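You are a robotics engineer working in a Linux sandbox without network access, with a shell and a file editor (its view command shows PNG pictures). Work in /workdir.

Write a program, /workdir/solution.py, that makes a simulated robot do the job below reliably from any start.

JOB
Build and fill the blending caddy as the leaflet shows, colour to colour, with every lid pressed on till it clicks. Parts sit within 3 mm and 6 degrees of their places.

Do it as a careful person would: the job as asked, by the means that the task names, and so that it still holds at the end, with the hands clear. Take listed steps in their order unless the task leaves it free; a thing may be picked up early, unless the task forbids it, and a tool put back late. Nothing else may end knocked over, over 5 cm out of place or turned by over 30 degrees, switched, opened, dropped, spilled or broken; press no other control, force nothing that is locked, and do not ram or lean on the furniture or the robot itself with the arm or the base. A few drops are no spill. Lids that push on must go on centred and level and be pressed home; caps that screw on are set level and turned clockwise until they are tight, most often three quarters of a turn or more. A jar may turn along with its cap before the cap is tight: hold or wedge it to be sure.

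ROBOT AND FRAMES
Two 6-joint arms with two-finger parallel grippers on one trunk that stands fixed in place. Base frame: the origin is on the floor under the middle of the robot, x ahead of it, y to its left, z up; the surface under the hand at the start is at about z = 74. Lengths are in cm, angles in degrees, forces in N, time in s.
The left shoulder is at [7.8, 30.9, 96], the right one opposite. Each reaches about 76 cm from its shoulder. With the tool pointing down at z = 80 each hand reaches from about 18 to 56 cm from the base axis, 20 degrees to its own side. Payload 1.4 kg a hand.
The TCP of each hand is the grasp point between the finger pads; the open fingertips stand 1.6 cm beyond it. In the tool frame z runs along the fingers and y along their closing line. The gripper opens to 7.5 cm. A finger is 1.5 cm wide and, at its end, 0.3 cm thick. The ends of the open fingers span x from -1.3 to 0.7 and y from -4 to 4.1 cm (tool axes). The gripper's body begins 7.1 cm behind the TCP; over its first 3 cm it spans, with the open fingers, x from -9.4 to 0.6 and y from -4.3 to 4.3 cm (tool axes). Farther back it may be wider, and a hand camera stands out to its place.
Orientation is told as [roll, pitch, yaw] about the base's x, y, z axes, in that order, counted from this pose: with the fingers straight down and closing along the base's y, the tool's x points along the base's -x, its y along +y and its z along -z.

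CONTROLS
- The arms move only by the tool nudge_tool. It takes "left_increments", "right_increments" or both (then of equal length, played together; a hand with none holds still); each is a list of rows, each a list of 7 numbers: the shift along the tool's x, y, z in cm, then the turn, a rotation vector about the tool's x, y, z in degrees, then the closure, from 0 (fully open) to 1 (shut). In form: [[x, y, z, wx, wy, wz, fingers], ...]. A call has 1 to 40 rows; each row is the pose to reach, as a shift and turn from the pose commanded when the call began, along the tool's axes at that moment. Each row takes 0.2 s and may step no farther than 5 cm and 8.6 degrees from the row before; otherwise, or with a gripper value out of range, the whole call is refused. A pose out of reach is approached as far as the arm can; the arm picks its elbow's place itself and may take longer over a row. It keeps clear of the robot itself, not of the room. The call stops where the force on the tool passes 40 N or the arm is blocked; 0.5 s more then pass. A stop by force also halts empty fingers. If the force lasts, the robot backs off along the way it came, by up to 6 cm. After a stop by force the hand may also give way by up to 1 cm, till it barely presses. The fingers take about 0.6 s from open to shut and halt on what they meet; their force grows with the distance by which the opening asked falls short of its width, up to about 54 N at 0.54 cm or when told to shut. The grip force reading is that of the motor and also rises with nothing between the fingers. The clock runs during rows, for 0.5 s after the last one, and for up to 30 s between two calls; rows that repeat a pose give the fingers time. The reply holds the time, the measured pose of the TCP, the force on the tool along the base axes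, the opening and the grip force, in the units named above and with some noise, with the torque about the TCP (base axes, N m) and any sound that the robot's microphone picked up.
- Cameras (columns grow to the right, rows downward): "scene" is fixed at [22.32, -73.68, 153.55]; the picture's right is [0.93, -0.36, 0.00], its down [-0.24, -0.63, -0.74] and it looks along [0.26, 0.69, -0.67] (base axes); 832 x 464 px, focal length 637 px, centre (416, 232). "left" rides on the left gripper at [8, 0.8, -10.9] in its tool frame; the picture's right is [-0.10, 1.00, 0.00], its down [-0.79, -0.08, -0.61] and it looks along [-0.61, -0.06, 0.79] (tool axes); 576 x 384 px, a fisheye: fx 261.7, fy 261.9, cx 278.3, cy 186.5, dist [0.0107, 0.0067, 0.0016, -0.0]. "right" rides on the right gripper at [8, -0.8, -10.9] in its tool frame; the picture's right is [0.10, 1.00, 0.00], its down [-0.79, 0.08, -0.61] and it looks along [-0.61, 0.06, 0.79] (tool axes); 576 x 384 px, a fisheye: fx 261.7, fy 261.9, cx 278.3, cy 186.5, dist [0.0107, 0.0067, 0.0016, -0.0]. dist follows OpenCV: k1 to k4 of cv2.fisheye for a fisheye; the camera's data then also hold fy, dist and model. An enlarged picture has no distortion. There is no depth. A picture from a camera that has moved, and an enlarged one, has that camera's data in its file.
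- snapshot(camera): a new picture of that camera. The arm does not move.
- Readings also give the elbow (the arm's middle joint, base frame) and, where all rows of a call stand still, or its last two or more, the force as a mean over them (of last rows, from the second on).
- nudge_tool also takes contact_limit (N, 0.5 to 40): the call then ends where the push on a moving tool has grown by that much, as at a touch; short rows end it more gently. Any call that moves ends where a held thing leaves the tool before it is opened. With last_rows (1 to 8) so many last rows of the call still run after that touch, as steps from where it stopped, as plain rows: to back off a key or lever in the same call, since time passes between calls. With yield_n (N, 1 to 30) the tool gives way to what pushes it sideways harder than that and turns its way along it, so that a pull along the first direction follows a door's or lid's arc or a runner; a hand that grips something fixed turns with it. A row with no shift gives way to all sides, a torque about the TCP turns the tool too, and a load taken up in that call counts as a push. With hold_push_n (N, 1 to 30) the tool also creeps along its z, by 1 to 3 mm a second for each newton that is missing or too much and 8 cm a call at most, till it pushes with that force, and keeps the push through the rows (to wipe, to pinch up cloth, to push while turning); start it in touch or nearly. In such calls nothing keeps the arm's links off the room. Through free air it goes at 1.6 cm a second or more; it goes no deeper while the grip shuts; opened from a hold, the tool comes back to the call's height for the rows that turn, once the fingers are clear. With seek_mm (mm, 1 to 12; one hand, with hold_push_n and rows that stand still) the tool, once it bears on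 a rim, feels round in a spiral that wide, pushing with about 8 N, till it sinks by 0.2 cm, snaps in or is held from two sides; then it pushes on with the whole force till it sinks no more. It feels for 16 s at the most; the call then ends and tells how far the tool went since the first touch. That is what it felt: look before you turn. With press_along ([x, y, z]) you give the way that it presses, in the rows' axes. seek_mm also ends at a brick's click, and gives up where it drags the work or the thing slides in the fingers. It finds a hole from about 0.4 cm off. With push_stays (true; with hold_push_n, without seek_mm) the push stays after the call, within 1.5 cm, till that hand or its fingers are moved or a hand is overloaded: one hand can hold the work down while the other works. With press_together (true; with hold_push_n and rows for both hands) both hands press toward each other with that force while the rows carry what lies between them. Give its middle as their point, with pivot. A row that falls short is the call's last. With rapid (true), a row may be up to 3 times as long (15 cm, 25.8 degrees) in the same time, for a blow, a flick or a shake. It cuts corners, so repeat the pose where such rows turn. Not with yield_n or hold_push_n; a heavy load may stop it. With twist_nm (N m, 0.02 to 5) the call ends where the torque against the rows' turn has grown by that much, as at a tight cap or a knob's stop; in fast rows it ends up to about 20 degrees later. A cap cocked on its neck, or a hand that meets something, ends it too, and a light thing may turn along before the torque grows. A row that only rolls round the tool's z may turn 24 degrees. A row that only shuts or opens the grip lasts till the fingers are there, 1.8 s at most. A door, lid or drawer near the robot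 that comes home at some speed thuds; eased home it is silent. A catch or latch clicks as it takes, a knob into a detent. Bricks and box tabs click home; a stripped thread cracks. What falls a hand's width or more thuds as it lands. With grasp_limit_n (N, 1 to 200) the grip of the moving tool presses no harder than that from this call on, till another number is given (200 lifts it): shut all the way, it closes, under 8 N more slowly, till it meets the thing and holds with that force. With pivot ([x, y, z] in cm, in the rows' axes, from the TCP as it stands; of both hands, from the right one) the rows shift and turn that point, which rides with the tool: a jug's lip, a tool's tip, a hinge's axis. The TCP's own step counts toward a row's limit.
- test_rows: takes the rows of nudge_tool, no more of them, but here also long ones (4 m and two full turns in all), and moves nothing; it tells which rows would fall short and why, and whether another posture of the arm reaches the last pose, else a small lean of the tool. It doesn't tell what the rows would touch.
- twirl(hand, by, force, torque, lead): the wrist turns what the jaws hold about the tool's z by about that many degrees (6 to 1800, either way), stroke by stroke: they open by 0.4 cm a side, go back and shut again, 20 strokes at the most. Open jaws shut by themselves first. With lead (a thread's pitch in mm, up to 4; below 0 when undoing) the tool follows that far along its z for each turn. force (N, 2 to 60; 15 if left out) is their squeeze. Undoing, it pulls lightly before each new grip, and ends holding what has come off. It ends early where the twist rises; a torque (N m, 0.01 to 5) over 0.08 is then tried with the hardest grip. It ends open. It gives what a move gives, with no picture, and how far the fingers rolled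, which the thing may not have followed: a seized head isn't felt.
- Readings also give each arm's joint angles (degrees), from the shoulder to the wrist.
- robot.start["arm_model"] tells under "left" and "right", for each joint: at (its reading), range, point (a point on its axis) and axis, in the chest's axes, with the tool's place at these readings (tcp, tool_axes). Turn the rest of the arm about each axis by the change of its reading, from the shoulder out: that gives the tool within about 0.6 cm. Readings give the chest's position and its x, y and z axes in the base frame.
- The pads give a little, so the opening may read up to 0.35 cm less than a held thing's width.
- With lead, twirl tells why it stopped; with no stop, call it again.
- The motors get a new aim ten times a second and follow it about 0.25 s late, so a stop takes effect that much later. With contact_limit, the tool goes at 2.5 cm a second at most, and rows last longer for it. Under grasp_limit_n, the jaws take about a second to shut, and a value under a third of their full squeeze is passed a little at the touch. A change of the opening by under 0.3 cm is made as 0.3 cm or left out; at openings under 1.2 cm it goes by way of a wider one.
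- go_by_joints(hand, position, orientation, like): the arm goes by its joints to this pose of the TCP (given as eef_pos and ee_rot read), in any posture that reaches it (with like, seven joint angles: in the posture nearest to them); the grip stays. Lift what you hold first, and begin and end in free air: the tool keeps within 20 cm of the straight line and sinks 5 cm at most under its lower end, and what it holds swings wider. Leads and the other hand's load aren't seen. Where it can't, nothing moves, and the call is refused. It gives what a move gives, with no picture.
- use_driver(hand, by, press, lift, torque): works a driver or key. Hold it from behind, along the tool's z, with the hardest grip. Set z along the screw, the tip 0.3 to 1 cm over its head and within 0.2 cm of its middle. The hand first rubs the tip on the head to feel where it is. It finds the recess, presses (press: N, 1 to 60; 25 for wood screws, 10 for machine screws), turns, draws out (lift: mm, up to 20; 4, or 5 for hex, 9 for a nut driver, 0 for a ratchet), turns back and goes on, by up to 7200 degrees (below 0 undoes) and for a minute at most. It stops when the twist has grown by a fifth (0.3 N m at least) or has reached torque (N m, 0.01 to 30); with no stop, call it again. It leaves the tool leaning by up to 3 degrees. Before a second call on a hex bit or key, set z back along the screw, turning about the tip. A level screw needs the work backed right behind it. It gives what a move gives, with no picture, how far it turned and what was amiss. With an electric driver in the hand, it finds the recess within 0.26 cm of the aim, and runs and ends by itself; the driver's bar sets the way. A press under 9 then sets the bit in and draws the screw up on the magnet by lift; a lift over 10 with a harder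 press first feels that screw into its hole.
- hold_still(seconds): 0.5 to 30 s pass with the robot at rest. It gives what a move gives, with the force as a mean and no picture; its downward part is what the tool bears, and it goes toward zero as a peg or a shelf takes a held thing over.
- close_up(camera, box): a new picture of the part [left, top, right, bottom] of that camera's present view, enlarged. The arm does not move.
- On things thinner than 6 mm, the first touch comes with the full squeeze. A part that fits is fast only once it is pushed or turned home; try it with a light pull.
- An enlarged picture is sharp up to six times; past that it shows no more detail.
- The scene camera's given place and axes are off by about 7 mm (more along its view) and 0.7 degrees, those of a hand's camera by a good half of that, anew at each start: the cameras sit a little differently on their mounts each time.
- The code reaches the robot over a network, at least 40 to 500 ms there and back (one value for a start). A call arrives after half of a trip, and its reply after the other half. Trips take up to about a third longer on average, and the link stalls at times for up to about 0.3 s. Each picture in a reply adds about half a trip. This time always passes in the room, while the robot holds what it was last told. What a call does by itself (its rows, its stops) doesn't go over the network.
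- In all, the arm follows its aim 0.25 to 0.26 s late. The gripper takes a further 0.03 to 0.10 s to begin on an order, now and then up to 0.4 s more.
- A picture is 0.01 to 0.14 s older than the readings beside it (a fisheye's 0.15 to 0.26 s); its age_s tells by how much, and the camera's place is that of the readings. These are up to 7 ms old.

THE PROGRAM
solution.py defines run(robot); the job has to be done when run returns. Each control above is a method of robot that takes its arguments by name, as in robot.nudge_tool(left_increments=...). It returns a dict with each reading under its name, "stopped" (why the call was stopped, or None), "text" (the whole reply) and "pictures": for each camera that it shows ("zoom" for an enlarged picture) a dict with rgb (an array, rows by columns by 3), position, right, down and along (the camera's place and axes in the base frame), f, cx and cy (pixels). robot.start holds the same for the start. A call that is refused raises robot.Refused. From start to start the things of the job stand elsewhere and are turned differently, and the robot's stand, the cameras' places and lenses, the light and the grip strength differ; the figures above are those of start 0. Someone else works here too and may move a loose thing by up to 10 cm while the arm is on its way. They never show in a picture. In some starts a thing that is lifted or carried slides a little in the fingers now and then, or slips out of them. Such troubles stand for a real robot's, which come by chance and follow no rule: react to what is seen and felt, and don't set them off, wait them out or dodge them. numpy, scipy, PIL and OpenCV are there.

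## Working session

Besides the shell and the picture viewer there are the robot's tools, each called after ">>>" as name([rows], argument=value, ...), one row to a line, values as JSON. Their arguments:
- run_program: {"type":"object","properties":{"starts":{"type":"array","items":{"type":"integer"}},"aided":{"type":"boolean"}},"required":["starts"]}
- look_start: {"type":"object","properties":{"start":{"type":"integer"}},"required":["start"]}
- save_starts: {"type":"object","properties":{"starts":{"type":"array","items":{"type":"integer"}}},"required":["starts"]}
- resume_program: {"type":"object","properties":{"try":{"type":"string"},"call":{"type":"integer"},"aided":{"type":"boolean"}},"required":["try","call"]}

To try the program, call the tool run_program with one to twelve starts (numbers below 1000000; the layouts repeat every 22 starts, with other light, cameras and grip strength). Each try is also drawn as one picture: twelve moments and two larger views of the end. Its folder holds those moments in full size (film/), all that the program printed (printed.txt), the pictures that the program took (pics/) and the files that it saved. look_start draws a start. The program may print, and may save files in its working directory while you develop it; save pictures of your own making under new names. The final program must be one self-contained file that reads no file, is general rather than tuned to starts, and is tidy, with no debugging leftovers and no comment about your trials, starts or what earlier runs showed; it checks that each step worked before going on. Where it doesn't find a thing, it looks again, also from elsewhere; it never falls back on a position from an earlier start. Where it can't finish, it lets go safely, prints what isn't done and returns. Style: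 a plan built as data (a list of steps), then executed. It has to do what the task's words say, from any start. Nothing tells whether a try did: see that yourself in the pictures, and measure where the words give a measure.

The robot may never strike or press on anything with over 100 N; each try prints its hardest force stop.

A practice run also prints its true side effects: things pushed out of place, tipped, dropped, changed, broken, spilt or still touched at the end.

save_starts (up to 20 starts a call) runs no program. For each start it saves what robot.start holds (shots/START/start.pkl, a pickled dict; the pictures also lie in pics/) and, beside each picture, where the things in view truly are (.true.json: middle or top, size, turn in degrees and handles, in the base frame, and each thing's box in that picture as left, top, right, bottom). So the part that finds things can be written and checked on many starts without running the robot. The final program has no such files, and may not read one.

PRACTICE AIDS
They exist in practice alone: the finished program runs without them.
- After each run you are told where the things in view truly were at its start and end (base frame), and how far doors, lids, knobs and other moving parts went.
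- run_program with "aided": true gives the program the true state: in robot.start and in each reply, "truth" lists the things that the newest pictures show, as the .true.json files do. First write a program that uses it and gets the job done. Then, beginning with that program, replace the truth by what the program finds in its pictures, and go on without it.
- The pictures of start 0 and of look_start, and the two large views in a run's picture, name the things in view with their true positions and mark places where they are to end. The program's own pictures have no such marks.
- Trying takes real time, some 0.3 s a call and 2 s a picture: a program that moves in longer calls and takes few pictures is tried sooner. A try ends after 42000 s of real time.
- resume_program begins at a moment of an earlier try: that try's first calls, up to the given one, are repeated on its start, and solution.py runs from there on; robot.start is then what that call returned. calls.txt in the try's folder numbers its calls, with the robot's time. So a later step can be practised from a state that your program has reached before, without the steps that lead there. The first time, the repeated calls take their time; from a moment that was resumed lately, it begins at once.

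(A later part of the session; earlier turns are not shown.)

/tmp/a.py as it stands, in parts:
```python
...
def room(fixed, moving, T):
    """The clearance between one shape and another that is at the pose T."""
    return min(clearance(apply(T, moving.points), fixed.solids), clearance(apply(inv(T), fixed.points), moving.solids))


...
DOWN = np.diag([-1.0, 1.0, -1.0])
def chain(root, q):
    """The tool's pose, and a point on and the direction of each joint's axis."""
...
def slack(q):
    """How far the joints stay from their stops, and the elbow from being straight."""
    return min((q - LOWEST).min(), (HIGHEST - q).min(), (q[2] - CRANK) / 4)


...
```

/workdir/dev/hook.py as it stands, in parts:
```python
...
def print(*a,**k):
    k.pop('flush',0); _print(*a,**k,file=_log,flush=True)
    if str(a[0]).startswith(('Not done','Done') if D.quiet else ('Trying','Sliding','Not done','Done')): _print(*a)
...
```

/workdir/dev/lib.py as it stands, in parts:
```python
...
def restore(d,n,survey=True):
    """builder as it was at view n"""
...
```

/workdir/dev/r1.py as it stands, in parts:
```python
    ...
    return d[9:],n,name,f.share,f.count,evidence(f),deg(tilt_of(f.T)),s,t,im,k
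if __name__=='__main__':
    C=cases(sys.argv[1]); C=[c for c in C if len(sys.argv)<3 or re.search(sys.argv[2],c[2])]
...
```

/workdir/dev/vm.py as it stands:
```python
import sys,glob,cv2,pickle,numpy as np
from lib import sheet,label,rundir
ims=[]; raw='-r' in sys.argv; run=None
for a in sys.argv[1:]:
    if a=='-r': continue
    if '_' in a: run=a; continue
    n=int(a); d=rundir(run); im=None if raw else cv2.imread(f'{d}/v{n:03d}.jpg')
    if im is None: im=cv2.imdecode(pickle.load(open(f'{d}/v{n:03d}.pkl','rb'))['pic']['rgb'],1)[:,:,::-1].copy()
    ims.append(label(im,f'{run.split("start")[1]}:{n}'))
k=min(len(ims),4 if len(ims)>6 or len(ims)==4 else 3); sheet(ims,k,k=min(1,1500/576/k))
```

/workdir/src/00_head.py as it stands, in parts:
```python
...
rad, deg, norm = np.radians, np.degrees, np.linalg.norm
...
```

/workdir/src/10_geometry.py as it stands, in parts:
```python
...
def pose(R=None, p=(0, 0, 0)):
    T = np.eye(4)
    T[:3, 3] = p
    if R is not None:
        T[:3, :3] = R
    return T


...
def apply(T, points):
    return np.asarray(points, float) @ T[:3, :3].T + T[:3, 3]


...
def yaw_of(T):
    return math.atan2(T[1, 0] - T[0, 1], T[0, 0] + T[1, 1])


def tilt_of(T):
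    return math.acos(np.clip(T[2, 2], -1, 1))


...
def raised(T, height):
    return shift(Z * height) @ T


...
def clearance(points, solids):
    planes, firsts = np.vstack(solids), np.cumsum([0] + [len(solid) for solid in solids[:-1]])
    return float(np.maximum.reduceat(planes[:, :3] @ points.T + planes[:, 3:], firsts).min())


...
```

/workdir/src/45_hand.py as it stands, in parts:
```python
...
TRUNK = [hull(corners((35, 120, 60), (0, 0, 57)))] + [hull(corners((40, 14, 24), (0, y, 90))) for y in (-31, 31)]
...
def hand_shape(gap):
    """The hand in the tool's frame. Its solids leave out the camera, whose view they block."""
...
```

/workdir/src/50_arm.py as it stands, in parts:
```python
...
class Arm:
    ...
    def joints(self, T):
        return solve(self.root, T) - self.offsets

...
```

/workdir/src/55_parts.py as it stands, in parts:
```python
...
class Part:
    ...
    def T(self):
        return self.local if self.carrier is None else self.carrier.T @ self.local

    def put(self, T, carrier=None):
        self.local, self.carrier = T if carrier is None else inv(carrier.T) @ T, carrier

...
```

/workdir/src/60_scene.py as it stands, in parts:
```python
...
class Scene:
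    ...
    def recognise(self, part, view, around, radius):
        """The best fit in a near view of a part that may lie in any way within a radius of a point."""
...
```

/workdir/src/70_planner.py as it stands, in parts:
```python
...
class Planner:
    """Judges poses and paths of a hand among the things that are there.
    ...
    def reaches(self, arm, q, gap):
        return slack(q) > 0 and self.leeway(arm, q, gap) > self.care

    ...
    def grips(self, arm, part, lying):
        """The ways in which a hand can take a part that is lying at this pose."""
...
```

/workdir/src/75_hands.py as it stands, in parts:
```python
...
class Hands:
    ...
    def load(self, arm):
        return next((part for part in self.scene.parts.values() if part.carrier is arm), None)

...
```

```bash
cd /workdir; cat src/30_vision.py; cat src/40_chain.py; cat dev/lib.py dev/g1.py dev/mk.sh dev/ed.py
```

```text
# ---------------------------------------------------------------- pictures

# Hue in degrees, its tolerance, and the range of saturation of each coloured stuff.
TINTS = {"pink": (334, 16, 0.36, 1.1), "orange": (24, 9, 0.68, 1.1), "yellow": (49, 9, 0.66, 1.1),
         "teal": (184, 12, 0.40, 1.1), "purple": (268, 20, 0.36, 1.1), "wood": (33, 11, 0.28, 0.74),
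         "mat": (158, 16, 0.10, 0.46)}


def likeness(hsv, stuff, pale=1.0):
    """From 0 to 1: how much these colours look like the stuff, paled by glare or not."""
    hue, tolerance, least, most = TINTS[stuff]
    least = least * np.minimum(pale, np.clip(1.8 - 1.6 * hsv[..., 2], 0.65, 1))
    off = np.abs((hsv[..., 0] - hue + 180) % 360 - 180)
    return (np.clip(2 - off / tolerance, 0, 1) * np.clip((hsv[..., 1] - least) / 0.1 + 0.7, 0, 1)
            * np.clip((most - hsv[..., 1]) / 0.1 + 0.7, 0, 1) * np.clip(hsv[..., 2] / 0.04 - 1, 0, 1))


def camera_pose(picture):
    u, _, v = np.linalg.svd(np.array([picture["right"], picture["down"], picture["along"]], float).T)
    return pose(u @ v, picture["position"])


def white_of(rgb):
    """The colour of the bare table in a picture that shows much of it."""
    pixels = cv2.blur(rgb.astype(np.float32) / 255, (5, 5))[::4, ::4].reshape(-1, 3)
    white = np.ones(3)
    for limit in (0.3, 0.12, 0.08):
        even = pixels / white
        plain = pixels[np.ptp(even, axis=1) < limit * even.max(1)]
        if len(plain) < 50:
            break
        light = plain.mean(1)
        white = np.median(plain[light >= np.percentile(light, 65)], axis=0)
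    return white


class View:
    """An undistorted picture, with the pose of its camera and the solids that ride with the camera."""

    def __init__(self, picture, white):
        self.T, self.eye, self.covers = camera_pose(picture), np.array(picture["position"]), []
        self.f, self.centre = picture["f"], np.array([picture["cx"], picture["cy"]]) - 0.5
        image = picture["rgb"].astype(np.float32) * (0.7 / 255 / white).astype(np.float32)
        self.image = cv2.GaussianBlur(image, (0, 0), 0.8)
        self.size, self.masks = np.array(image.shape[1::-1]), {}

    def project(self, points):
        p = (np.asarray(points, float) - self.eye) @ self.T[:3, :3]
        return p[..., :2] / np.maximum(p[..., 2:], 1e-2) * self.f + self.centre

    def sample(self, pixels):
        pixels = np.clip(pixels, -9, 9999).astype(np.float32)
        return cv2.remap(self.image, pixels[..., 0], pixels[..., 1], cv2.INTER_LINEAR,
                         borderMode=cv2.BORDER_REPLICATE)

    def colours(self, points):
        """Hue, saturation and value at a grid of points."""
        return cv2.cvtColor(self.sample(self.project(points)), cv2.COLOR_RGB2HSV)

    def shows(self, points, solids=(), margin=4):
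        """Which points are in the picture and not behind the hand or one of the solids."""
        points = np.atleast_2d(points)
        pixels = self.project(points)
        seen = ((pixels > margin) & (pixels < self.size - margin)).all(1)
        index = np.flatnonzero(seen)
        seen[index] = ~hidden(self.eye, points[index], [*self.covers, *solids], 0.04)
        return seen

    def mask(self, stuff):
        """For each pixel, how much it looks like the stuff."""
        if stuff not in self.masks:
            hsv = cv2.cvtColor(cv2.GaussianBlur(self.image, (0, 0), 0.8), cv2.COLOR_RGB2HSV)
            self.masks[stuff] = np.pad(likeness(hsv, stuff)[1:-1, 1:-1], 1).astype(np.float32)
        return self.masks[stuff]

    def ink(self):
        """For each pixel: above zero on print, below zero on plain paper, and zero on the dark hand."""
        light = cv2.blur(self.image.min(2), (5, 5))
        paper = cv2.dilate(light, np.ones((35, 35)))
        ink = (np.clip((0.9 - light / (paper + 1e-3)) / 0.2, 0, 1) - 0.4) * (light > 0.15) * (paper > 0.45)
        return np.pad(ink[1:-1, 1:-1], 1)

    def lookup(self, mask, points):
        u, v = np.moveaxis(np.clip(self.project(points) + 0.5, 0, self.size - 1).astype(int), -1, 0)
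        return mask[v, u]


@dataclass
class Fit:
    """A fitted pose, the share of its visible edges that were found, and their number."""
    T: np.ndarray
    share: float = 0.0
    count: float = 0.0
    information: np.ndarray = field(default_factory=lambda: np.zeros((6, 6)))

    def good(self, share=0.6, count=25):
        return self.share >= share and self.count >= count


def merit(found):
    """A fit's share, made smaller where it rests on few edges."""
    return found.share * found.count / (found.count + 25 * found.share + 1e-9)


def evidence(found):
    """By how much the edges that a fit has found outweigh those that it has missed."""
    return found.count * max(0, 2 - 1 / (found.share + 1e-9))


def edge_table(view, pixels, normals, stuffs, creases, reach, glare):
    """Along each normal: where the edges are and how much each looks like the one expected.

    An edge between the wrong colours keeps the share of its strength that is put down to glare.
    """
    steps = np.arange(-reach - 3, reach + 4)
    line = pixels[:, None] + steps[None, :, None] * normals[:, None]
    across = normals[:, None, ::-1] * (2, -2)
    profile = (view.sample(line - across) + view.sample(line) + view.sample(line + across)) / 3
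    slope = norm(profile[:, 4:-2] - profile[:, 2:-4], axis=2)
    before = norm(profile[:, 3:-3] - profile[:, 1:-5], axis=2)
    after = norm(profile[:, 5:-1] - profile[:, 3:-3], axis=2)
    peak = (slope > before) & (slope >= after)
    place = steps[3:-3] + np.where(peak, 0.5 * (before - after) / np.minimum(before - 2 * slope + after, -1e-9), 0)
    strength = np.clip((slope / (profile[:, 3:-3].mean(2) + 0.15) - 0.035) / 0.12, 0, 1) * peak
    hsv, match = cv2.cvtColor(cv2.blur(profile, (3, 1)), cv2.COLOR_RGB2HSV), np.ones_like(strength)
    for index in np.unique(stuffs):
        rows, stuff = stuffs == index, STUFFS[index]
        inner, outer = hsv[rows, :-6], hsv[rows, 6:]
        if stuff in TINTS:
            inner, outer = likeness(inner, stuff, 0.6), likeness(outer, stuff, 0.6)
            match[rows] = np.where(creases[rows, None], inner * outer, inner * (1 - 0.5 * outer))
        elif stuff == "dark":
            match[rows] = inner[..., 2] < outer[..., 2]
        elif stuff == "light":
            match[rows] = inner[..., 1] < outer[..., 1] - 0.12
    return place, strength * np.maximum(match, glare)


def visible_edges(view, shape, T, solids):
    eye = apply(inv(T), view.eye)
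    P, D, out, stuffs, weights, creases, seen = shape.outline(eye)
    index = np.flatnonzero(seen)
    index = index[~hidden(eye, P[index], shape.solids, -0.01)]
    index = index[view.shows(apply(T, P[index]), solids)]
    points = apply(T, P[index])
    pixels = view.project(points)
    tangents = unit(view.project(points + 0.01 * D[index] @ T[:3, :3].T) - pixels)
    normals = tangents[:, ::-1] * (1, -1)
    outward = view.project(points + 0.01 * out[index] @ T[:3, :3].T) - pixels
    normals *= np.where((normals * outward).sum(1) < 0, -1, 1)[:, None]
    return index, points, pixels, normals, stuffs[index], weights[index], creases[index]


def edge_jacobian(view, points, normals, origin):
    """How far each edge moves along its normal, in pixels, per step of the pose."""
    p = (points - view.eye) @ view.T[:3, :3]
    g = np.c_[normals, -(normals * p[:, :2]).sum(1) / p[:, 2]] * view.f / p[:, 2:] @ view.T[:3, :3].T
    return np.c_[g, np.cross(points - origin, g)]


def best_step(J, weights, strength, centre, size, blur):
    """The step, in standard deviations, that puts most edges on edges, by a narrowing random search."""
    reach = strength.shape[1] // 2
    table = np.zeros_like(strength, np.float32)
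    for offset in range(-int(2 * blur), int(2 * blur) + 1):
        np.maximum(table, np.roll(strength, offset, 1) * math.exp(-0.5 * (offset / blur) ** 2), out=table)
    table[:, [0, -1]] = 0
    table *= weights[:, None]
    rows, random = np.arange(len(J)), np.random.default_rng(len(J))
    steps = random.normal(size=(1500, 6)) * np.linspace(0, 1.2 * size, 1500)[:, None]
    for _ in range(5):
        score = table[rows, np.clip(np.rint(steps @ J.T).astype(int) + reach, 0, 2 * reach)].sum(1)
        score = score / weights.sum() - 0.003 * (((steps - centre) / size) ** 2).sum(1)
        best = steps[np.argsort(-score)[:24]]
        parents = best[np.minimum(random.integers(24, size=300), random.integers(24, size=300))]
        mixed = best[random.integers(24, size=300)] - best[random.integers(24, size=300)]
        steps = np.vstack([best, parents + 0.5 * mixed + 0.06 * size * random.normal(size=(300, 6))])
    return best[0]


def fit(view, shape, guess, sigma, solids=(), search=True, glare=0.0):
    """The pose near the guess at which the shape's edges lie on those of the picture."""
    T, result = guess, Fit(guess)
    for stage in range(0 if search else 2, 5):
        index, points, pixels, normals, stuffs, weights, creases = visible_edges(view, shape, T, solids)
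        if len(index) < 10:
            return Fit(guess)
        plain = edge_jacobian(view, points, normals, T[:3, 3])
        J, centre = plain @ sigma, np.linalg.solve(sigma, between(T, guess))
        wander = np.median(norm(J, axis=1))
        reach = int(np.clip(wander * (3, 1.2, 0, 0, 0)[stage], (8, 8, 7, 4, 4)[stage], 90))
        place, strength = edge_table(view, pixels, normals, stuffs, creases, reach, glare)
        step, rows = np.zeros(6), np.arange(len(J))
        scale = (np.clip(wander / 5, 1.5, 5), np.clip(wander / 10, 1.2, 3), 1.5, 0.8, 0.6)[stage]
        if stage < 2:
            few = slice(None, None, 1 + len(J) // 220)
            step = best_step(J[few], weights[few], strength[few], centre, (1, 0.4)[stage], scale)
        for _ in range(5):
            miss = place - (J @ step)[:, None]
            pick = (strength * np.exp(-miss ** 2 / (8 * scale ** 2))).argmax(1)
            miss, found = miss[rows, pick], strength[rows, pick]
            trust = weights * found / (1 + (miss / scale) ** 2) ** 2 / (2 * scale) ** 2
            step = step + np.linalg.solve((J.T * trust) @ J + np.eye(6), J.T @ (trust * miss) + centre - step)
        T = moved(T, sigma @ step)
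        near = np.clip(0.045 * view.f / norm(points - view.eye, axis=1), 1.3, 3.5)
        hits = weights * np.minimum(2.5 * found, 1) * (np.abs(miss) < near)
        result = Fit(T, hits.sum() / weights.sum(), hits.sum(), (plain.T * trust) @ plain)
        result.debug = (index, pixels + normals * place[rows, pick][:, None], normals, trust, hits / weights)
    return result


def marks_of(shape, rest):
    """For each tint of a resting shape: points that should show it, and points beside it that should not."""
    random, marks = np.random.default_rng(0), []
    for stuff, vertices in shape.tints:
        vertices = apply(rest, vertices)
        points = random.uniform(vertices.min(0) - (1, 1, 0), vertices.max(0) + (1, 1, 0), (1500, 3))
        rim = cv2.convexHull(vertices[:, :2].astype(np.float32))
        away = np.array([-cv2.pointPolygonTest(rim, (x, y), True) for x, y, _ in points])
        count = 40 // len(shape.tints)
        inner = points[(away < -0.1) & (outside(points, hull(vertices)) < 0)]
        marks.append((stuff, inner[:count], points[(away > 0.3) & (away < 0.9)][:count]))
    return marks


def candidates(view, shape, rest, spots, count, solids=()):
    """The likeliest poses of a shape that lies as in rest, turned any way, on one of the spots."""
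    marks = marks_of(shape, rest)
    anchor = marks[0][1].mean(0)
    cells = np.c_[spots[:, :2], np.full(len(spots), anchor[2])]
    cells = cells[view.lookup(cv2.dilate(view.mask(marks[0][0]), np.ones((5, 5))), cells) > 0.6]
    cells = cells[view.shows(cells, solids)]
    yaws = rad(np.arange(0, 360, 5) if np.ptp(shape.points[:, 0]) > 10 else np.arange(0, 180, 15))
    scores = np.zeros((len(cells), len(yaws)))
    for (k, yaw), (stuff, inner, outer) in itertools.product(enumerate(yaws), marks):
        for points, sign in ((inner, 1), (outer, -1)):
            shown = view.lookup(view.mask(stuff), cells[:, None] + (points - anchor) @ rot(Z * yaw).T)
            scores[:, k] += sign * shown.mean(1) / len(marks)
    found = []
    while len(found) < count and scores.size and scores.max() > 0.2:
        cell, k = np.unravel_index(scores.argmax(), scores.shape)
        found.append(pose(rot(Z * yaws[k]), cells[cell]) @ shift(-anchor) @ rest)
        scores[norm(cells - cells[cell], axis=1) < 2.2] = 0
    return found


# ---------------------------------------------------------------- kinematics

# Joints: azimuth, shoulder, elbow, wrist pitch, wrist yaw, roll.
SHOULDER, UPPER_ARM, FOREARM, CRANK, WRIST = 2.0, 26.4, 25.225, rad(13.76), 7.4
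WRIST_TO_TCP = np.array([4.4, 0, 16.63])
LOWEST, HIGHEST = rad([-140, -88, 2, -88, -88, -118]), rad([140, 118, 175, 88, 88, 118])
DOWN = np.diag([-1.0, 1.0, -1.0])


def chain(root, q):
    """The tool's pose, and a point on and the direction of each joint's axis."""
    out = np.array([math.cos(q[0]), math.sin(q[0]), 0])
    across = np.array([-out[1], out[0], 0])
    pitch = q[1] + q[2] + q[3]
    points = [root, root + SHOULDER * out]
    for length, angle in ((UPPER_ARM, q[1]), (FOREARM, q[1] + q[2] - CRANK), (WRIST, pitch)):
        points.append(points[-1] + length * (math.sin(angle) * out + math.cos(angle) * Z))
    wrist = rot(Z * q[0]) @ rot(Y * pitch)
    R = wrist @ rot(X * q[4]) @ rot(Z * q[5])
    axes = [Z, across, across, across, wrist[:, 0], R[:, 2]]
    return pose(R, points[-1] + R @ WRIST_TO_TCP), np.array(points + points[-1:]), np.array(axes)


def jacobian(root, q):
    T, points, axes = chain(root, q)
    return np.vstack([np.cross(axes, T[:3, 3] - points).T, axes.T])


def solve(root, T):
    """The joints for a pose of the tool; out of reach, the elbow comes out straight."""
    x, y, z = T[:3, 3] - T[:3, :3] @ WRIST_TO_TCP - root
    azimuth = math.atan2(y, x)
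    M = rot(-Z * azimuth) @ T[:3, :3]
    pitch = math.atan2(M[0, 2], M[2, 2]) % (2 * math.pi)
    r, z = math.hypot(x, y) - SHOULDER - WRIST * math.sin(pitch), z - WRIST * math.cos(pitch)
    bend = math.acos(max(-1, min(1, (r * r + z * z - UPPER_ARM ** 2 - FOREARM ** 2) / (2 * UPPER_ARM * FOREARM))))
    shoulder = math.atan2(r, z) - math.atan2(FOREARM * math.sin(bend), UPPER_ARM + FOREARM * math.cos(bend))
    return np.array([azimuth, shoulder, bend + CRANK, pitch - shoulder - bend - CRANK,
                     -math.asin(max(-1, min(1, M[1, 2]))), math.atan2(M[1, 0], M[1, 1])])


def slack(q):
    """How far the joints stay from their stops, and the elbow from being straight."""
    return min((q - LOWEST).min(), (HIGHEST - q).min(), (q[2] - CRANK) / 4)


import glob,pickle,sys,json,time
for _f in sorted(glob.glob('/workdir/src/[0-9]*.py')): exec(compile(open(_f).read(),_f,'exec'))
np.set_printoptions(precision=3,suppress=True,linewidth=180)
def draw(view,fits,solids=()):
    im=np.clip(255*(np.maximum(view.image,0)/max(0.5,np.percentile(view.image,99)))**0.75,0,255).astype('u1')[:,:,::-1].copy()
    for shape,f in fits:
        idx,P,px,*_=visible_edges(view,shape,f.T,solids)
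        hit=dict(zip(f.debug[0],f.debug[4])) if hasattr(f,'debug') else {}
        for i,p in zip(idx,px): cv2.circle(im,(int(p[0]*8),int(p[1]*8)),8,(0,255,0) if hit.get(i,0)>0.5 else (0,0,255),-1,cv2.LINE_AA,3)
    return im
def sheet(ims,n,name='/workdir/dev/t.png',k=1.0):
    ims=[cv2.resize(i,None,fx=k,fy=k,interpolation=cv2.INTER_AREA) for i in ims]
    h=max(i.shape[0] for i in ims); w=max(i.shape[1] for i in ims); M=np.zeros((h*((len(ims)+n-1)//n),w*n,3),'u1')
    for j,i in enumerate(ims): M[j//n*h:j//n*h+i.shape[0],j%n*w:j%n*w+i.shape[1]]=i
    cv2.imwrite(name,M)
def label(im,t): cv2.putText(im,t,(5,22),0,.7,(0,255,255),2); return im
def load_view(d,n):
    d=sorted(glob.glob(f'/workdir/runs/{d}*'))[-1]
    r=pickle.load(open(f'{d}/v{n:03d}.pkl','rb')); p=dict(r['pic']); p['rgb']=cv2.imdecode(p['rgb'],1)
    v=View(p,r['white']); v.T=r['T']; v.eye=v.T[:3,3]; v.covers=placed(hand_shape(round(r['gap'],1)).solids,r['tool']); v.rec=r; v.raw=p['rgb']
    return v
class Fake:
    class Refused(Exception): pass
    def __init__(s,st): s.start=st
def rundir(d): return sorted(glob.glob(f'/workdir/runs/{d}*'),key=len)[0]
def load_view(d,n):
    r=pickle.load(open(f'{rundir(d)}/v{n:03d}.pkl','rb')); p=dict(r['pic']); p['rgb']=cv2.imdecode(p['rgb'],1)
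    v=View(p,r['white']); v.T=r['T']; v.eye=v.T[:3,3]; v.covers=placed(hand_shape(round(r['gap'],1)).solids,r['tool']); v.rec=r; v.raw=p['rgb']
    v.q,v.gap,v.n=r['q'],r['gap'],n; off,mount,root=r['state']['arms'][r['side']]; v.held_at=inv(r['tool']@mount)@r['T']
    return v
def restore(d,n,survey=True):
    """builder as it was at view n"""
    B=Builder(Fake(pickle.load(open('/workdir/shots/0/start.pkl','rb')))); v=load_view(d,n); st=v.rec['state']; A={a.side:a for a in B.arms}
    for s,(o,m,r) in st['arms'].items(): A[s].offsets,A[s].mount,A[s].root=o,m,r; A[s].q=A[s].posture(REST); A[s].aim=A[s].q.copy()
    V=[]; k=1
    while len(V)<10:
        w=load_view(d,k); k+=1
        if w.f<400: V.append(A[w.rec['side']].place(w))
    if survey:
        B.base.put(load_view(d,k+ (1 if load_view(d,k).rec['state']['base'] is None else 0)).rec['state']['base']); B.scene.chart(V)
    B.views=V; B.base.put(st['base']); a=A[v.rec['side']]; a.q=v.q; a.aim=v.q.copy(); a.gap=v.gap; a.width=v.gap; B.arm=a
    B.scene.rack=[(box((25,4.4,7),-3.5*Z),T) for _,T in st['rack']]
    for k,(L,c) in st['parts'].items(): p=B.scene.parts[k]; p.local=L; p.carrier=B.base if c=='base' else A.get(c)
    return B,v
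from lib import *
import collections
for d,n,name in (('023_start7',103,'second upright'),('023_start1',181,'yellow blender')):
    B,v=restore(d,n); p=B.scene.parts[name]; p.put(None); f=B.scene.recognise(p,v,v.eye+v.T[:3,2]*20,25); p.put(f.T); print(name,f.share,p.middle,deg(tilt_of(p.T)),p.T[:3,2],[ (T[:3,3],deg(yaw_of(T))) for s,T in B.scene.rack])
    P=Planner(B.scene,[p]); why=collections.Counter(); old=Planner.strain
    def strain(self,arm,T,gap,lift):
        r=old(self,arm,T,gap,lift); gap=round(gap,1); h=hand_shape(gap)
        why[(arm.side,'ok' if r<1e9 else 'reach' if not all(self.reaches(arm,arm.joints(U),gap) for U in(T,raised(T,lift))) else 'things' if room(self.things,h,T)<0 else 'rack' if room(joined(self.scene.rack),h,T)<-.1 else 'ground')]+=1; return r
    Planner.strain=strain
    for h in(0,.4,.8):
        why.clear(); G=[g for a in B.arms for g in P.grips(a,p,raised(p.T,h))]; print(h,len(G),dict(why))
    Planner.strain=old
    for g in sorted(G,key=cost_of)[:3]: print(g.cost,P.setting(g.arm,p,g.G,g.width).cost,P.staging(g.arm,p,g.G,g.width).cost,len(P.clearings(p)))
#!/bin/bash
# mk.sh [extra python line(s)]
cd /workdir; cat src/*.py dev/hook.py > solution.py; echo "$1" >> solution.py; python -c "
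import ast;ast.parse(open('solution.py').read())" && python -m pyflakes solution.py 2>/dev/null | grep -v "redefinition\|imported but"; true
def sub(f,a,b):
    f=f if '/' in f else __import__('glob').glob(f'/workdir/src/{f}*')[0]
    s=open(f).read(); assert s.count(a)==1,(f,s.count(a),a); open(f,'w').write(s.replace(a,b))
def cut(f,a,b,new):
    f=f if '/' in f else __import__('glob').glob(f'/workdir/src/{f}*')[0]
    s=open(f).read(); assert s.count(a)==1,(f,s.count(a),a); i=s.index(a); j=s.index(b,i+1) if b else len(s); open(f,'w').write(s[:i]+new+s[j:])
```

```bash
cd /workdir; grep -n "DROP" runs/024_start1/log.txt runs/024_start2/log.txt runs/024_start5/log.txt | cut -c1-160; awk '/DROP rail/{f=1} f' runs/024_start1/log.txt | head -24 | cut -c1-190; echo -----; awk '/DROP second/{f=1} f' runs/024_start2/log.txt | head -60 | cut -c1-190; echo ----; grep -n "yellow lid" runs/024_start5/log.txt | head -8 | cut -c1-190
```

```text
runs/024_start1/log.txt:126:DROP yellow lid from [37.67 12.18 79.91] at 26 of 27
runs/024_start1/log.txt:127:Trying to press the yellow lid on: TEST DROP.
runs/024_start1/log.txt:156:DROP teal lid from [44.7 16.4 82.8] at 22 of 35
runs/024_start1/log.txt:157:Trying to press the teal lid on: TEST DROP.
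runs/024_start1/log.txt:244:DROP rail from [37.87  6.28 85.93] at 19 of 19
runs/024_start1/log.txt:245:Trying to lay the rail on the uprights: TEST DROP.
runs/024_start2/log.txt:69:DROP purple cube from [43.26 37.82 79.38] at 1 of 26
runs/024_start2/log.txt:70:Trying to set the purple ink cube in its pocket: TEST DROP.
runs/024_start2/log.txt:99:DROP pink lid from [46.55  5.07 80.01] at 18 of 19
runs/024_start2/log.txt:100:Trying to press the pink lid on: TEST DROP.
runs/024_start2/log.txt:129:DROP orange lid from [44.45 17.86 82.25] at 7 of 19
runs/024_start2/log.txt:130:Trying to press the orange lid on: TEST DROP.
runs/024_start2/log.txt:189:DROP yellow lid from [38.13 27.02 80.81] at 6 of 23
runs/024_start2/log.txt:190:Trying to press the yellow lid on: TEST DROP.
runs/024_start2/log.txt:283:DROP second upright from [27.75 -2.52 81.9 ] at 22 of 23
runs/024_start2/log.txt:284:Trying to stand the second upright in its slot: TEST DROP.
runs/024_start5/log.txt:9:DROP pink cube from [25.71 16.48 78.73] at 11 of 16
runs/024_start5/log.txt:10:Trying to set the pink ink cube in its pocket: TEST DROP.
DROP rail from [37.87  6.28 85.93] at 19 of 19
Trying to lay the rail on the uprights: TEST DROP.
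search rail t=1023 real=1352 cpu=100
    v107 recognise rail 0.00/0 at [-0.   0.   0.5] tilt 0 cpu 3.2 TRUE [39.3, 9.7, 78.1] tilt 90
    v108 recognise rail 0.66/236 at [39.07  8.84 78.94] tilt 10 cpu 4.9 TRUE [39.3, 9.7, 78.1] tilt 90
    v109 recognise rail 0.00/0 at [-0.   0.   0.5] tilt 0 cpu 3.9 TRUE [39.3, 9.7, 78.1] tilt 90
pick rail t=1066 real=1400 cpu=115
   grip set 0.8 cpu 1.5 left pitch 9 width 4.19 open 5.6 cost 3.0 at [39.08  8.75 78.45] tilt 10
    v110 recognise rail 0.62/114 at [36.05  9.9  76.61] tilt 2 cpu 2.9 TRUE [39.3, 9.7, 78.1] tilt 90
    v110 loose 0.62/114 [-30.4 11.6 -23.4|11.6 2.9 1.7]
   grip set 3.2 cpu 4.0 right pitch 37 width 4.19 open 4.8 cost 7.7 at [36.04  9.91 76.11] tilt 2
    v111 recognise rail 0.89/179 at [38.49  6.25 82.19] tilt 11 cpu 2.9 TRUE [39.3, 9.7, 78.1] tilt 90
    v111 loose 0.91/182 [23.3 -36.6 55.9|-0.8 9.2 -2.9]
   grip set 1.1 cpu 1.2 left pitch 1 width 4.19 open 5.1 cost 1.5 at [38.38  6.25 81.7 ] tilt 11
    v112 recognise rail 0.00/0 at [-0.   0.   0.5] tilt 0 cpu 2.3 TRUE [39.3, 9.7, 78.1] tilt 90
    v112 loose 0.33/97 [0.0 0.0 0.0|0.0 0.0 0.0]
Trying to lay the rail on the uprights: the rail is not where it was.
search rail t=1126 real=1459 cpu=133
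    v113 recognise rail 0.00/0 at [-0.   0.   0.5] tilt 0 cpu 1.8 TRUE [39.3, 9.7, 78.1] tilt 90
    v114 recognise rail 0.00/0 at [-0.   0.   0.5] tilt 0 cpu 3.7 TRUE [39.3, 9.7, 78.1] tilt 90
    v115 recognise rail 0.00/0 at [-0.   0.   0.5] tilt 0 cpu 4.4 TRUE [39.3, 9.7, 78.1] tilt 90
look_all_over  t=1160 real=1496 cpu=145
    v126 recognise rail 0.66/117 at [ 57.02 -11.56  81.53] tilt 7 cpu 2.7 TRUE [39.3, 9.7, 78.1] tilt 90
    v127 recognise rail 0.77/90 at [56.83 -8.81 83.44] tilt 13 cpu 2.5 TRUE [39.3, 9.7, 78.1] tilt 90
-----
DROP second upright from [27.75 -2.52 81.9 ] at 22 of 23
Trying to stand the second upright in its slot: TEST DROP.
insert second upright t=1350 real=1681 cpu=156
    v125 caddy 0.83/285 [-0.6 1.0 -3.6|0.6 1.7 0.1]
    v126 held 0.55/67 [0.0 0.0 0.0|0.0 0.0 0.0]
Trying to stand the second upright in its slot: the second upright is not seen in the hand.
lay_down second upright t=1360 real=1698 cpu=157
    v128 held 0.10/15 [0.0 0.0 0.0|0.0 0.0 0.0]
   !play stopped in row 6 (right hand): the held thing left the tool; the commanded pose is now the measured one
Trying to stand the second upright in its slot: stopped in row 6 (right hand): the held thing left the tool; the commanded pose is now the measured one.
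search second upright t=1372 real=1714 cpu=159
    v130 recognise second upright 0.69/108 at [32.54 -8.23 76.74] tilt 79 cpu 4.4 TRUE [50.6, -2.0, 79.1] tilt 0 TRUE [32.9, -8.1, 75.5] tilt 90
    v131 recognise second upright 0.89/164 at [32.9  -7.36 75.59] tilt 88 cpu 3.9 TRUE [50.6, -2.0, 79.1] tilt 0 TRUE [32.9, -8.1, 75.5] tilt 90
pick second upright t=1385 real=1735 cpu=168
   grip REGRIP set inf cpu 3.8 right pitch -38 width 4.39 open 5.0 cost 16.9 at [36.69 -7.21 75.49] tilt 88
    v132 loose 0.92/153 [1.2 -0.6 -1.2|0.3 -1.1 -0.3]
   !play stopped in row 7 (right hand): the force on the tool changed by as much as was asked; the commanded pose now lies on the row's line, as far along as the tool got
Trying to stand the second upright in its slot: stopped in row 7 (right hand): the force on the tool changed by as much as was asked; the commanded pose now lies on the row's line, as far al
pick second upright t=1408 real=1755 cpu=172
   grip REGRIP set inf cpu 5.1 right pitch -39 width 4.39 open 5.8 cost 16.8 at [36.81 -7.27 75.36] tilt 89
    v133 loose 0.95/158 [1.2 1.4 0.3|0.1 0.1 2.0]
   !play stopped in row 6 (right hand): the force on the tool changed by as much as was asked; the commanded pose now lies on the row's line, as far along as the tool got
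Trying to stand the second upright in its slot: stopped in row 6 (right hand): the force on the tool changed by as much as was asked; the commanded pose now lies on the row's line, as far al
pick second upright t=1429 real=1776 cpu=178
   grip REGRIP set inf cpu 5.5 right pitch -39 width 4.39 open 5.3 cost 14.9 at [36.93 -7.13 75.39] tilt 89
    v134 loose 0.94/157 [-0.8 0.9 -0.3|-0.1 -0.0 0.2]
   !play stopped in row 6 (right hand): the force on the tool changed by as much as was asked; the commanded pose now lies on the row's line, as far along as the tool got
Trying to stand the second upright in its slot: stopped in row 6 (right hand): the force on the tool changed by as much as was asked; the commanded pose now lies on the row's line, as far al
pick second upright t=1450 real=1796 cpu=183
   grip REGRIP set inf cpu 5.8 right pitch -39 width 4.39 open 5.3 cost 23.5 at [36.84 -7.04 75.36] tilt 89
    v135 loose 0.95/158 [0.0 0.3 0.1|-0.0 -0.1 -0.0]
   !play stopped in row 6 (right hand): the force on the tool changed by as much as was asked; the commanded pose now lies on the row's line, as far along as the tool got
Trying to stand the second upright in its slot: stopped in row 6 (right hand): the force on the tool changed by as much as was asked; the commanded pose now lies on the row's line, as far al
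pick second upright t=1469 real=1817 cpu=189
   grip REGRIP set inf cpu 5.6 right pitch -39 width 4.39 open 5.8 cost 16.6 at [36.85 -7.01 75.37] tilt 89
    v136 loose 0.94/157 [-0.5 0.9 0.2|-0.1 -0.4 0.8]
   !play stopped in row 6 (right hand): the force on the tool changed by as much as was asked; the commanded pose now lies on the row's line, as far along as the tool got
Trying to stand the second upright in its slot: stopped in row 6 (right hand): the force on the tool changed by as much as was asked; the commanded pose now lies on the row's line, as far al
pick second upright t=1490 real=1840 cpu=195
   grip REGRIP set inf cpu 5.7 right pitch -40 width 4.39 open 5.0 cost 17.1 at [36.8  -6.92 75.39] tilt 90
    v137 loose 0.96/159 [0.9 -0.7 0.1|0.1 0.0 -0.2]
   !play stopped in row 6 (right hand): the force on the tool changed by as much as was asked; the commanded pose now lies on the row's line, as far along as the tool got
Trying to stand the second upright in its slot: stopped in row 6 (right hand): the force on the tool changed by as much as was asked; the commanded pose now lies on the row's line, as far al
pick second upright t=1510 real=1858 cpu=201
   grip REGRIP set inf cpu 5.6 right pitch -40 width 4.39 open 5.8 cost 14.9 at [36.89 -6.99 75.4 ] tilt 90
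    v138 loose 0.95/158 [-0.2 1.2 0.5|0.2 -0.3 0.6]
   !play stopped in row 6 (right hand): the force on the tool changed by as much as was asked; the commanded pose now lies on the row's line, as far along as the tool got
Trying to stand the second upright in its slot: stopped in row 6 (right hand): the force on the tool changed by as much as was asked; the commanded pose now lies on the row's line, as far al
pick second upright t=1531 real=1878 cpu=207
   grip REGRIP set inf cpu 6.0 right pitch -40 width 4.39 open 5.3 cost 15.5 at [36.87 -6.87 75.45] tilt 90
    v139 loose 0.93/155 [0.8 -0.7 -0.3|0.0 -0.0 -0.1]
   !play stopped in row 6 (right hand): the force on the tool changed by as much as was asked; the commanded pose now lies on the row's line, as far along as the tool got
Trying to stand the second upright in its slot: stopped in row 6 (right hand): the force on the tool changed by as much as was asked; the commanded pose now lies on the row's line, as far al
pick second upright t=1551 real=1901 cpu=213
   grip REGRIP set inf cpu 5.4 right pitch -40 width 4.39 open 5.3 cost 17.2 at [36.95 -6.93 75.42] tilt 90
    v140 loose 0.94/156 [-0.7 0.8 0.3|0.0 -0.1 0.2]
   !play stopped in row 7 (right hand): the force on the tool changed by as much as was asked; the commanded pose now lies on the row's line, as far along as the tool got
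Trying to stand the second upright in its slot: stopped in row 7 (right hand): the force on the tool changed by as much as was asked; the commanded pose now lies on the row's line, as far al
Not done STEP stand the second upright in its slot
Not done: stand the second upright in its slot; lay the rail on the uprights; hang the pink blender in the rail; hang the orange blender in the rail; hang the yellow blender in the rail; han
----
134:pick yellow lid t=581 real=751 cpu=51
136:    v68 recognise yellow lid 0.00/0 at [0.   0.   0.55] tilt 0 cpu 0.1 
138:Trying to press the yellow lid on: the yellow lid is not where it was.
139:search yellow lid t=595 real=764 cpu=52
140:    v69 recognise yellow lid 1.00/190 at [19.57 39.88 74.52] tilt 1 cpu 0.3 
141:pick yellow lid t=600 real=771 cpu=54
143:Trying to press the yellow lid on: there is no way to take the yellow lid to its place.
144:search yellow lid t=607 real=776 cpu=55
```

```bash
cd /workdir; ls runs/024_start5 | grep -v "^v[0-9]"; sed -n 130,142p runs/024_start5/log.txt | cut -c1-200; grep -l "is not where it was" runs/02*/log.txt | wc -l;  grep -h -A3 "is not where it was" runs/020*/log.txt runs/021*/log.txt| cut -c1-170 | head -50
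```

```text
calls.txt
film
film.png
log.txt
pics
printed.txt
solution.py
    v67 caddy 0.93/264 [-0.0 0.0 -0.0|-0.0 0.0 -0.0]
   v67 seated 0.89/155 [0.8 0.1 0.8|-0.0 -0.2 -0.4]  TRUE [-0.24  0.26  1.5 ] yaw -1 tilt 0
   lower -0.18 of 0.00 [-0.4 -0.0 -1.8|-0.2 -0.0 0.1] F [-0.1 -0.1  4.4]
   heard ['heard: snap'] F [ 0.1 -0.1 12.6]
pick yellow lid t=581 real=751 cpu=51
   grip REGRIP set inf cpu 0.8 left pitch -53 width 3.3 open 4.7 cost 2.4 at [25.23 37.77 74.94] tilt 24
    v68 recognise yellow lid 0.00/0 at [0.   0.   0.55] tilt 0 cpu 0.1 
    v68 loose 0.03/5 [0.0 0.0 0.0|0.0 0.0 0.0]
Trying to press the yellow lid on: the yellow lid is not where it was.
search yellow lid t=595 real=764 cpu=52
    v69 recognise yellow lid 1.00/190 at [19.57 39.88 74.52] tilt 1 cpu 0.3 
pick yellow lid t=600 real=771 cpu=54
   no grip [19.57 39.89 73.97] tilt 1 cpu 0.8
18
Trying to look the caddy over: the base is not where it was.
look_all_over  t=1694 real=2159 cpu=111
Trying to look the caddy over: the base is not to be found.
look_all_over  t=1754 real=2214 cpu=119
--
Trying to hang the purple blender in the rail: the base is not where it was.
insert purple blender t=1544 real=2026 cpu=86
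    v134 caddy 0.78/446 [-0.8 3.1 1.6|0.2 -0.4 0.2]
    v135 held 0.93/149 [2.1 -0.5 1.1|0.1 -0.1 0.0]
--
Trying to set the teal ink cube in its pocket: the teal cube is not where it was.
search teal cube t=393 real=545 cpu=40
    v38 recognise teal cube 0.84/209 at [25.78 18.97 74.87] tilt 8 cpu 1.5 TRUE [27.5, 19.2, 75.0] tilt 0
pick teal cube t=398 real=552 cpu=43
--
Trying to stand the first upright in its slot: the base is not where it was.
lay_down first upright t=1146 real=1447 cpu=72
    v105 held 0.98/108 [-1.4 0.8 3.0|0.1 -1.8 0.2]
   lower -0.21 of 0.00 [1.3 0.9 -2.1|0.3 -0.6 0.2] F [-0.6 -0.8  6.1]
--
Sliding the base: the base is not where it was.
   !play a pose is out of reach
drag  t=79 real=169 cpu=27
    v15 caddy 0.46/197 [0.0 0.0 0.0|0.0 0.0 0.0]
Sliding the base: the base is not where it was.
drag  t=110 real=195 cpu=30
    v17 caddy 0.97/434 [-12.9 5.2 -12.4|0.6 4.7 0.1]
   !play stopped in row 5 (left hand): the force on the tool changed by as much as was asked; the commanded pose now lies on the row's line, as far along as the tool got
```

```bash
cd /workdir/dev; cat > g4.py <<'E'
from lib import *
import collections
def why(d,n,name):
    B,v=restore(d,n); p=B.scene.parts[name]; p.put(None); f=B.scene.recognise(p,v,v.eye+v.T[:3,2]*20,25); p.put(f.T); print(name,f.share,p.middle,deg(tilt_of(p.T)),p.T[:3,2],deg(yaw_of(p.T)))
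    P=Planner(B.scene,[p]); why=collections.Counter(); old=Planner.strain; lee=[]
    def strain(self,arm,T,gap,lift):
        r=old(self,arm,T,gap,lift); gap=round(gap,1); h=hand_shape(gap); q=arm.joints(T)
        cl=clearance(apply(chain(arm.root,q)[0],h.points),TRUNK)
        k='ok' if r<1e9 else 'slack' if min(slack(arm.joints(U)) for U in(T,raised(T,lift)))<rad(3) else 'trunk' if not all(self.reaches(arm,arm.joints(U),gap) for U in(T,raised(T,lift))) else 'things' if room(self.things,h,T)<0 else 'ground'
        if k=='trunk': lee.append((cl,deg(q).round(0),deg(tilt_of(T@pose(DOWN)))))
        why[(arm.side,k)]+=1; return r
    Planner.strain=strain
    G=[g for a in B.arms for g in P.grips(a,p,p.T)]; print(len(G),dict(why)); Planner.strain=old
    for l in sorted(lee,key=lambda l:-l[0])[:5]: print(l)
    return B,v,p
if __name__=='__main__':
    why('024_start5',79,'yellow lid'); why('024_start6',42,'orange cube')
E
python g4.py; grep -n "TRUNK\|trunk" *.py | head
```

```text
yellow lid 1.0 [19.348 39.67  74.512] 1.7513591208721309 [ 0.021 -0.022  1.   ] 110.27708588793826
0 {('left', 'trunk'): 504, ('left', 'slack'): 27, ('right', 'slack'): 378}
(1.0519420343742176, array([26., 69., 92., 78., -7.,  3.]), np.float64(60.01282569352757))
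(1.0444041387317604, array([26., 64., 96., 73., -7.,  3.]), np.float64(55.015554464241355))
(1.0400945875068643, array([ 26.,  60., 101.,  68.,  -7.,   4.]), np.float64(50.0186390516753))
(1.0390248045175632, array([ 26.,  55., 106.,  63.,  -6.,   5.]), np.float64(45.02221188327651))
(1.025014845156953, array([26., 69., 92., 78., -7.,  3.]), np.float64(60.01282569352757))
orange cube 0.992748592628373 [22.431 32.635 76.11 ] 90.02560292469612 [ 0.298 -0.955 -0.   ] -72.0128377809178
0 {('left', 'trunk'): 351, ('right', 'trunk'): 36, ('right', 'slack'): 9}
(-0.2319640364095754, array([-33.,  58., 118.,  60., -33.,  22.]), np.float64(60.00229136875323))
(-0.23590431380874932, array([-33.,  58., 118.,  60., -33.,  22.]), np.float64(60.00229136875323))
(-0.2687413652043098, array([-33.,  58., 118.,  60., -33.,  22.]), np.float64(60.00229136875323))
(-0.3741413096078503, array([-33.,  58., 118.,  60., -33.,  22.]), np.float64(60.00229136875323))
(-0.37808156368112833, array([-33.,  58., 118.,  60., -33.,  22.]), np.float64(60.00229136875323))
edit1.py:22:        """How far a posture keeps from the joints' stops and from the trunk, in usual margins."""
edit1.py:24:        return min(slack(q) / rad(3), (clearance(hand, TRUNK) + 0.3) / 0.6)
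g4.py:8:        cl=clearance(apply(chain(arm.root,q)[0],h.points),TRUNK)
g4.py:9:        k='ok' if r<1e9 else 'slack' if min(slack(arm.joints(U)) for U in(T,raised(T,lift)))<rad(3) else 'trunk' if not all(self.reaches(arm,arm.joints(U),gap) for U in(T,raised(T,lift))) else 'things' if room(self.things,h,T)<0 else 'ground'
g4.py:10:        if k=='trunk': lee.append((cl,deg(q).round(0),deg(tilt_of(T@pose(DOWN)))))
```

```bash
cd /workdir/dev; python vm.py 024_start2 131 133 024_start1 108 110 024_start5 79 024_start6 42; python - <<'E'
import json,glob
for f in glob.glob('/workdir/shots/5/**/*scene*.true.json',recursive=True):
    d=json.load(open(f))
    for t in (d if isinstance(d,list) else d.get('things',d)):
        if 'lid' in t['name']: print(t['name'],t['centre'],t.get('tilt'))
E
```

```text
pink lid [50.3, 31.6, 75.4] 22
orange lid [42.5, 27.9, 75.4] 0
```

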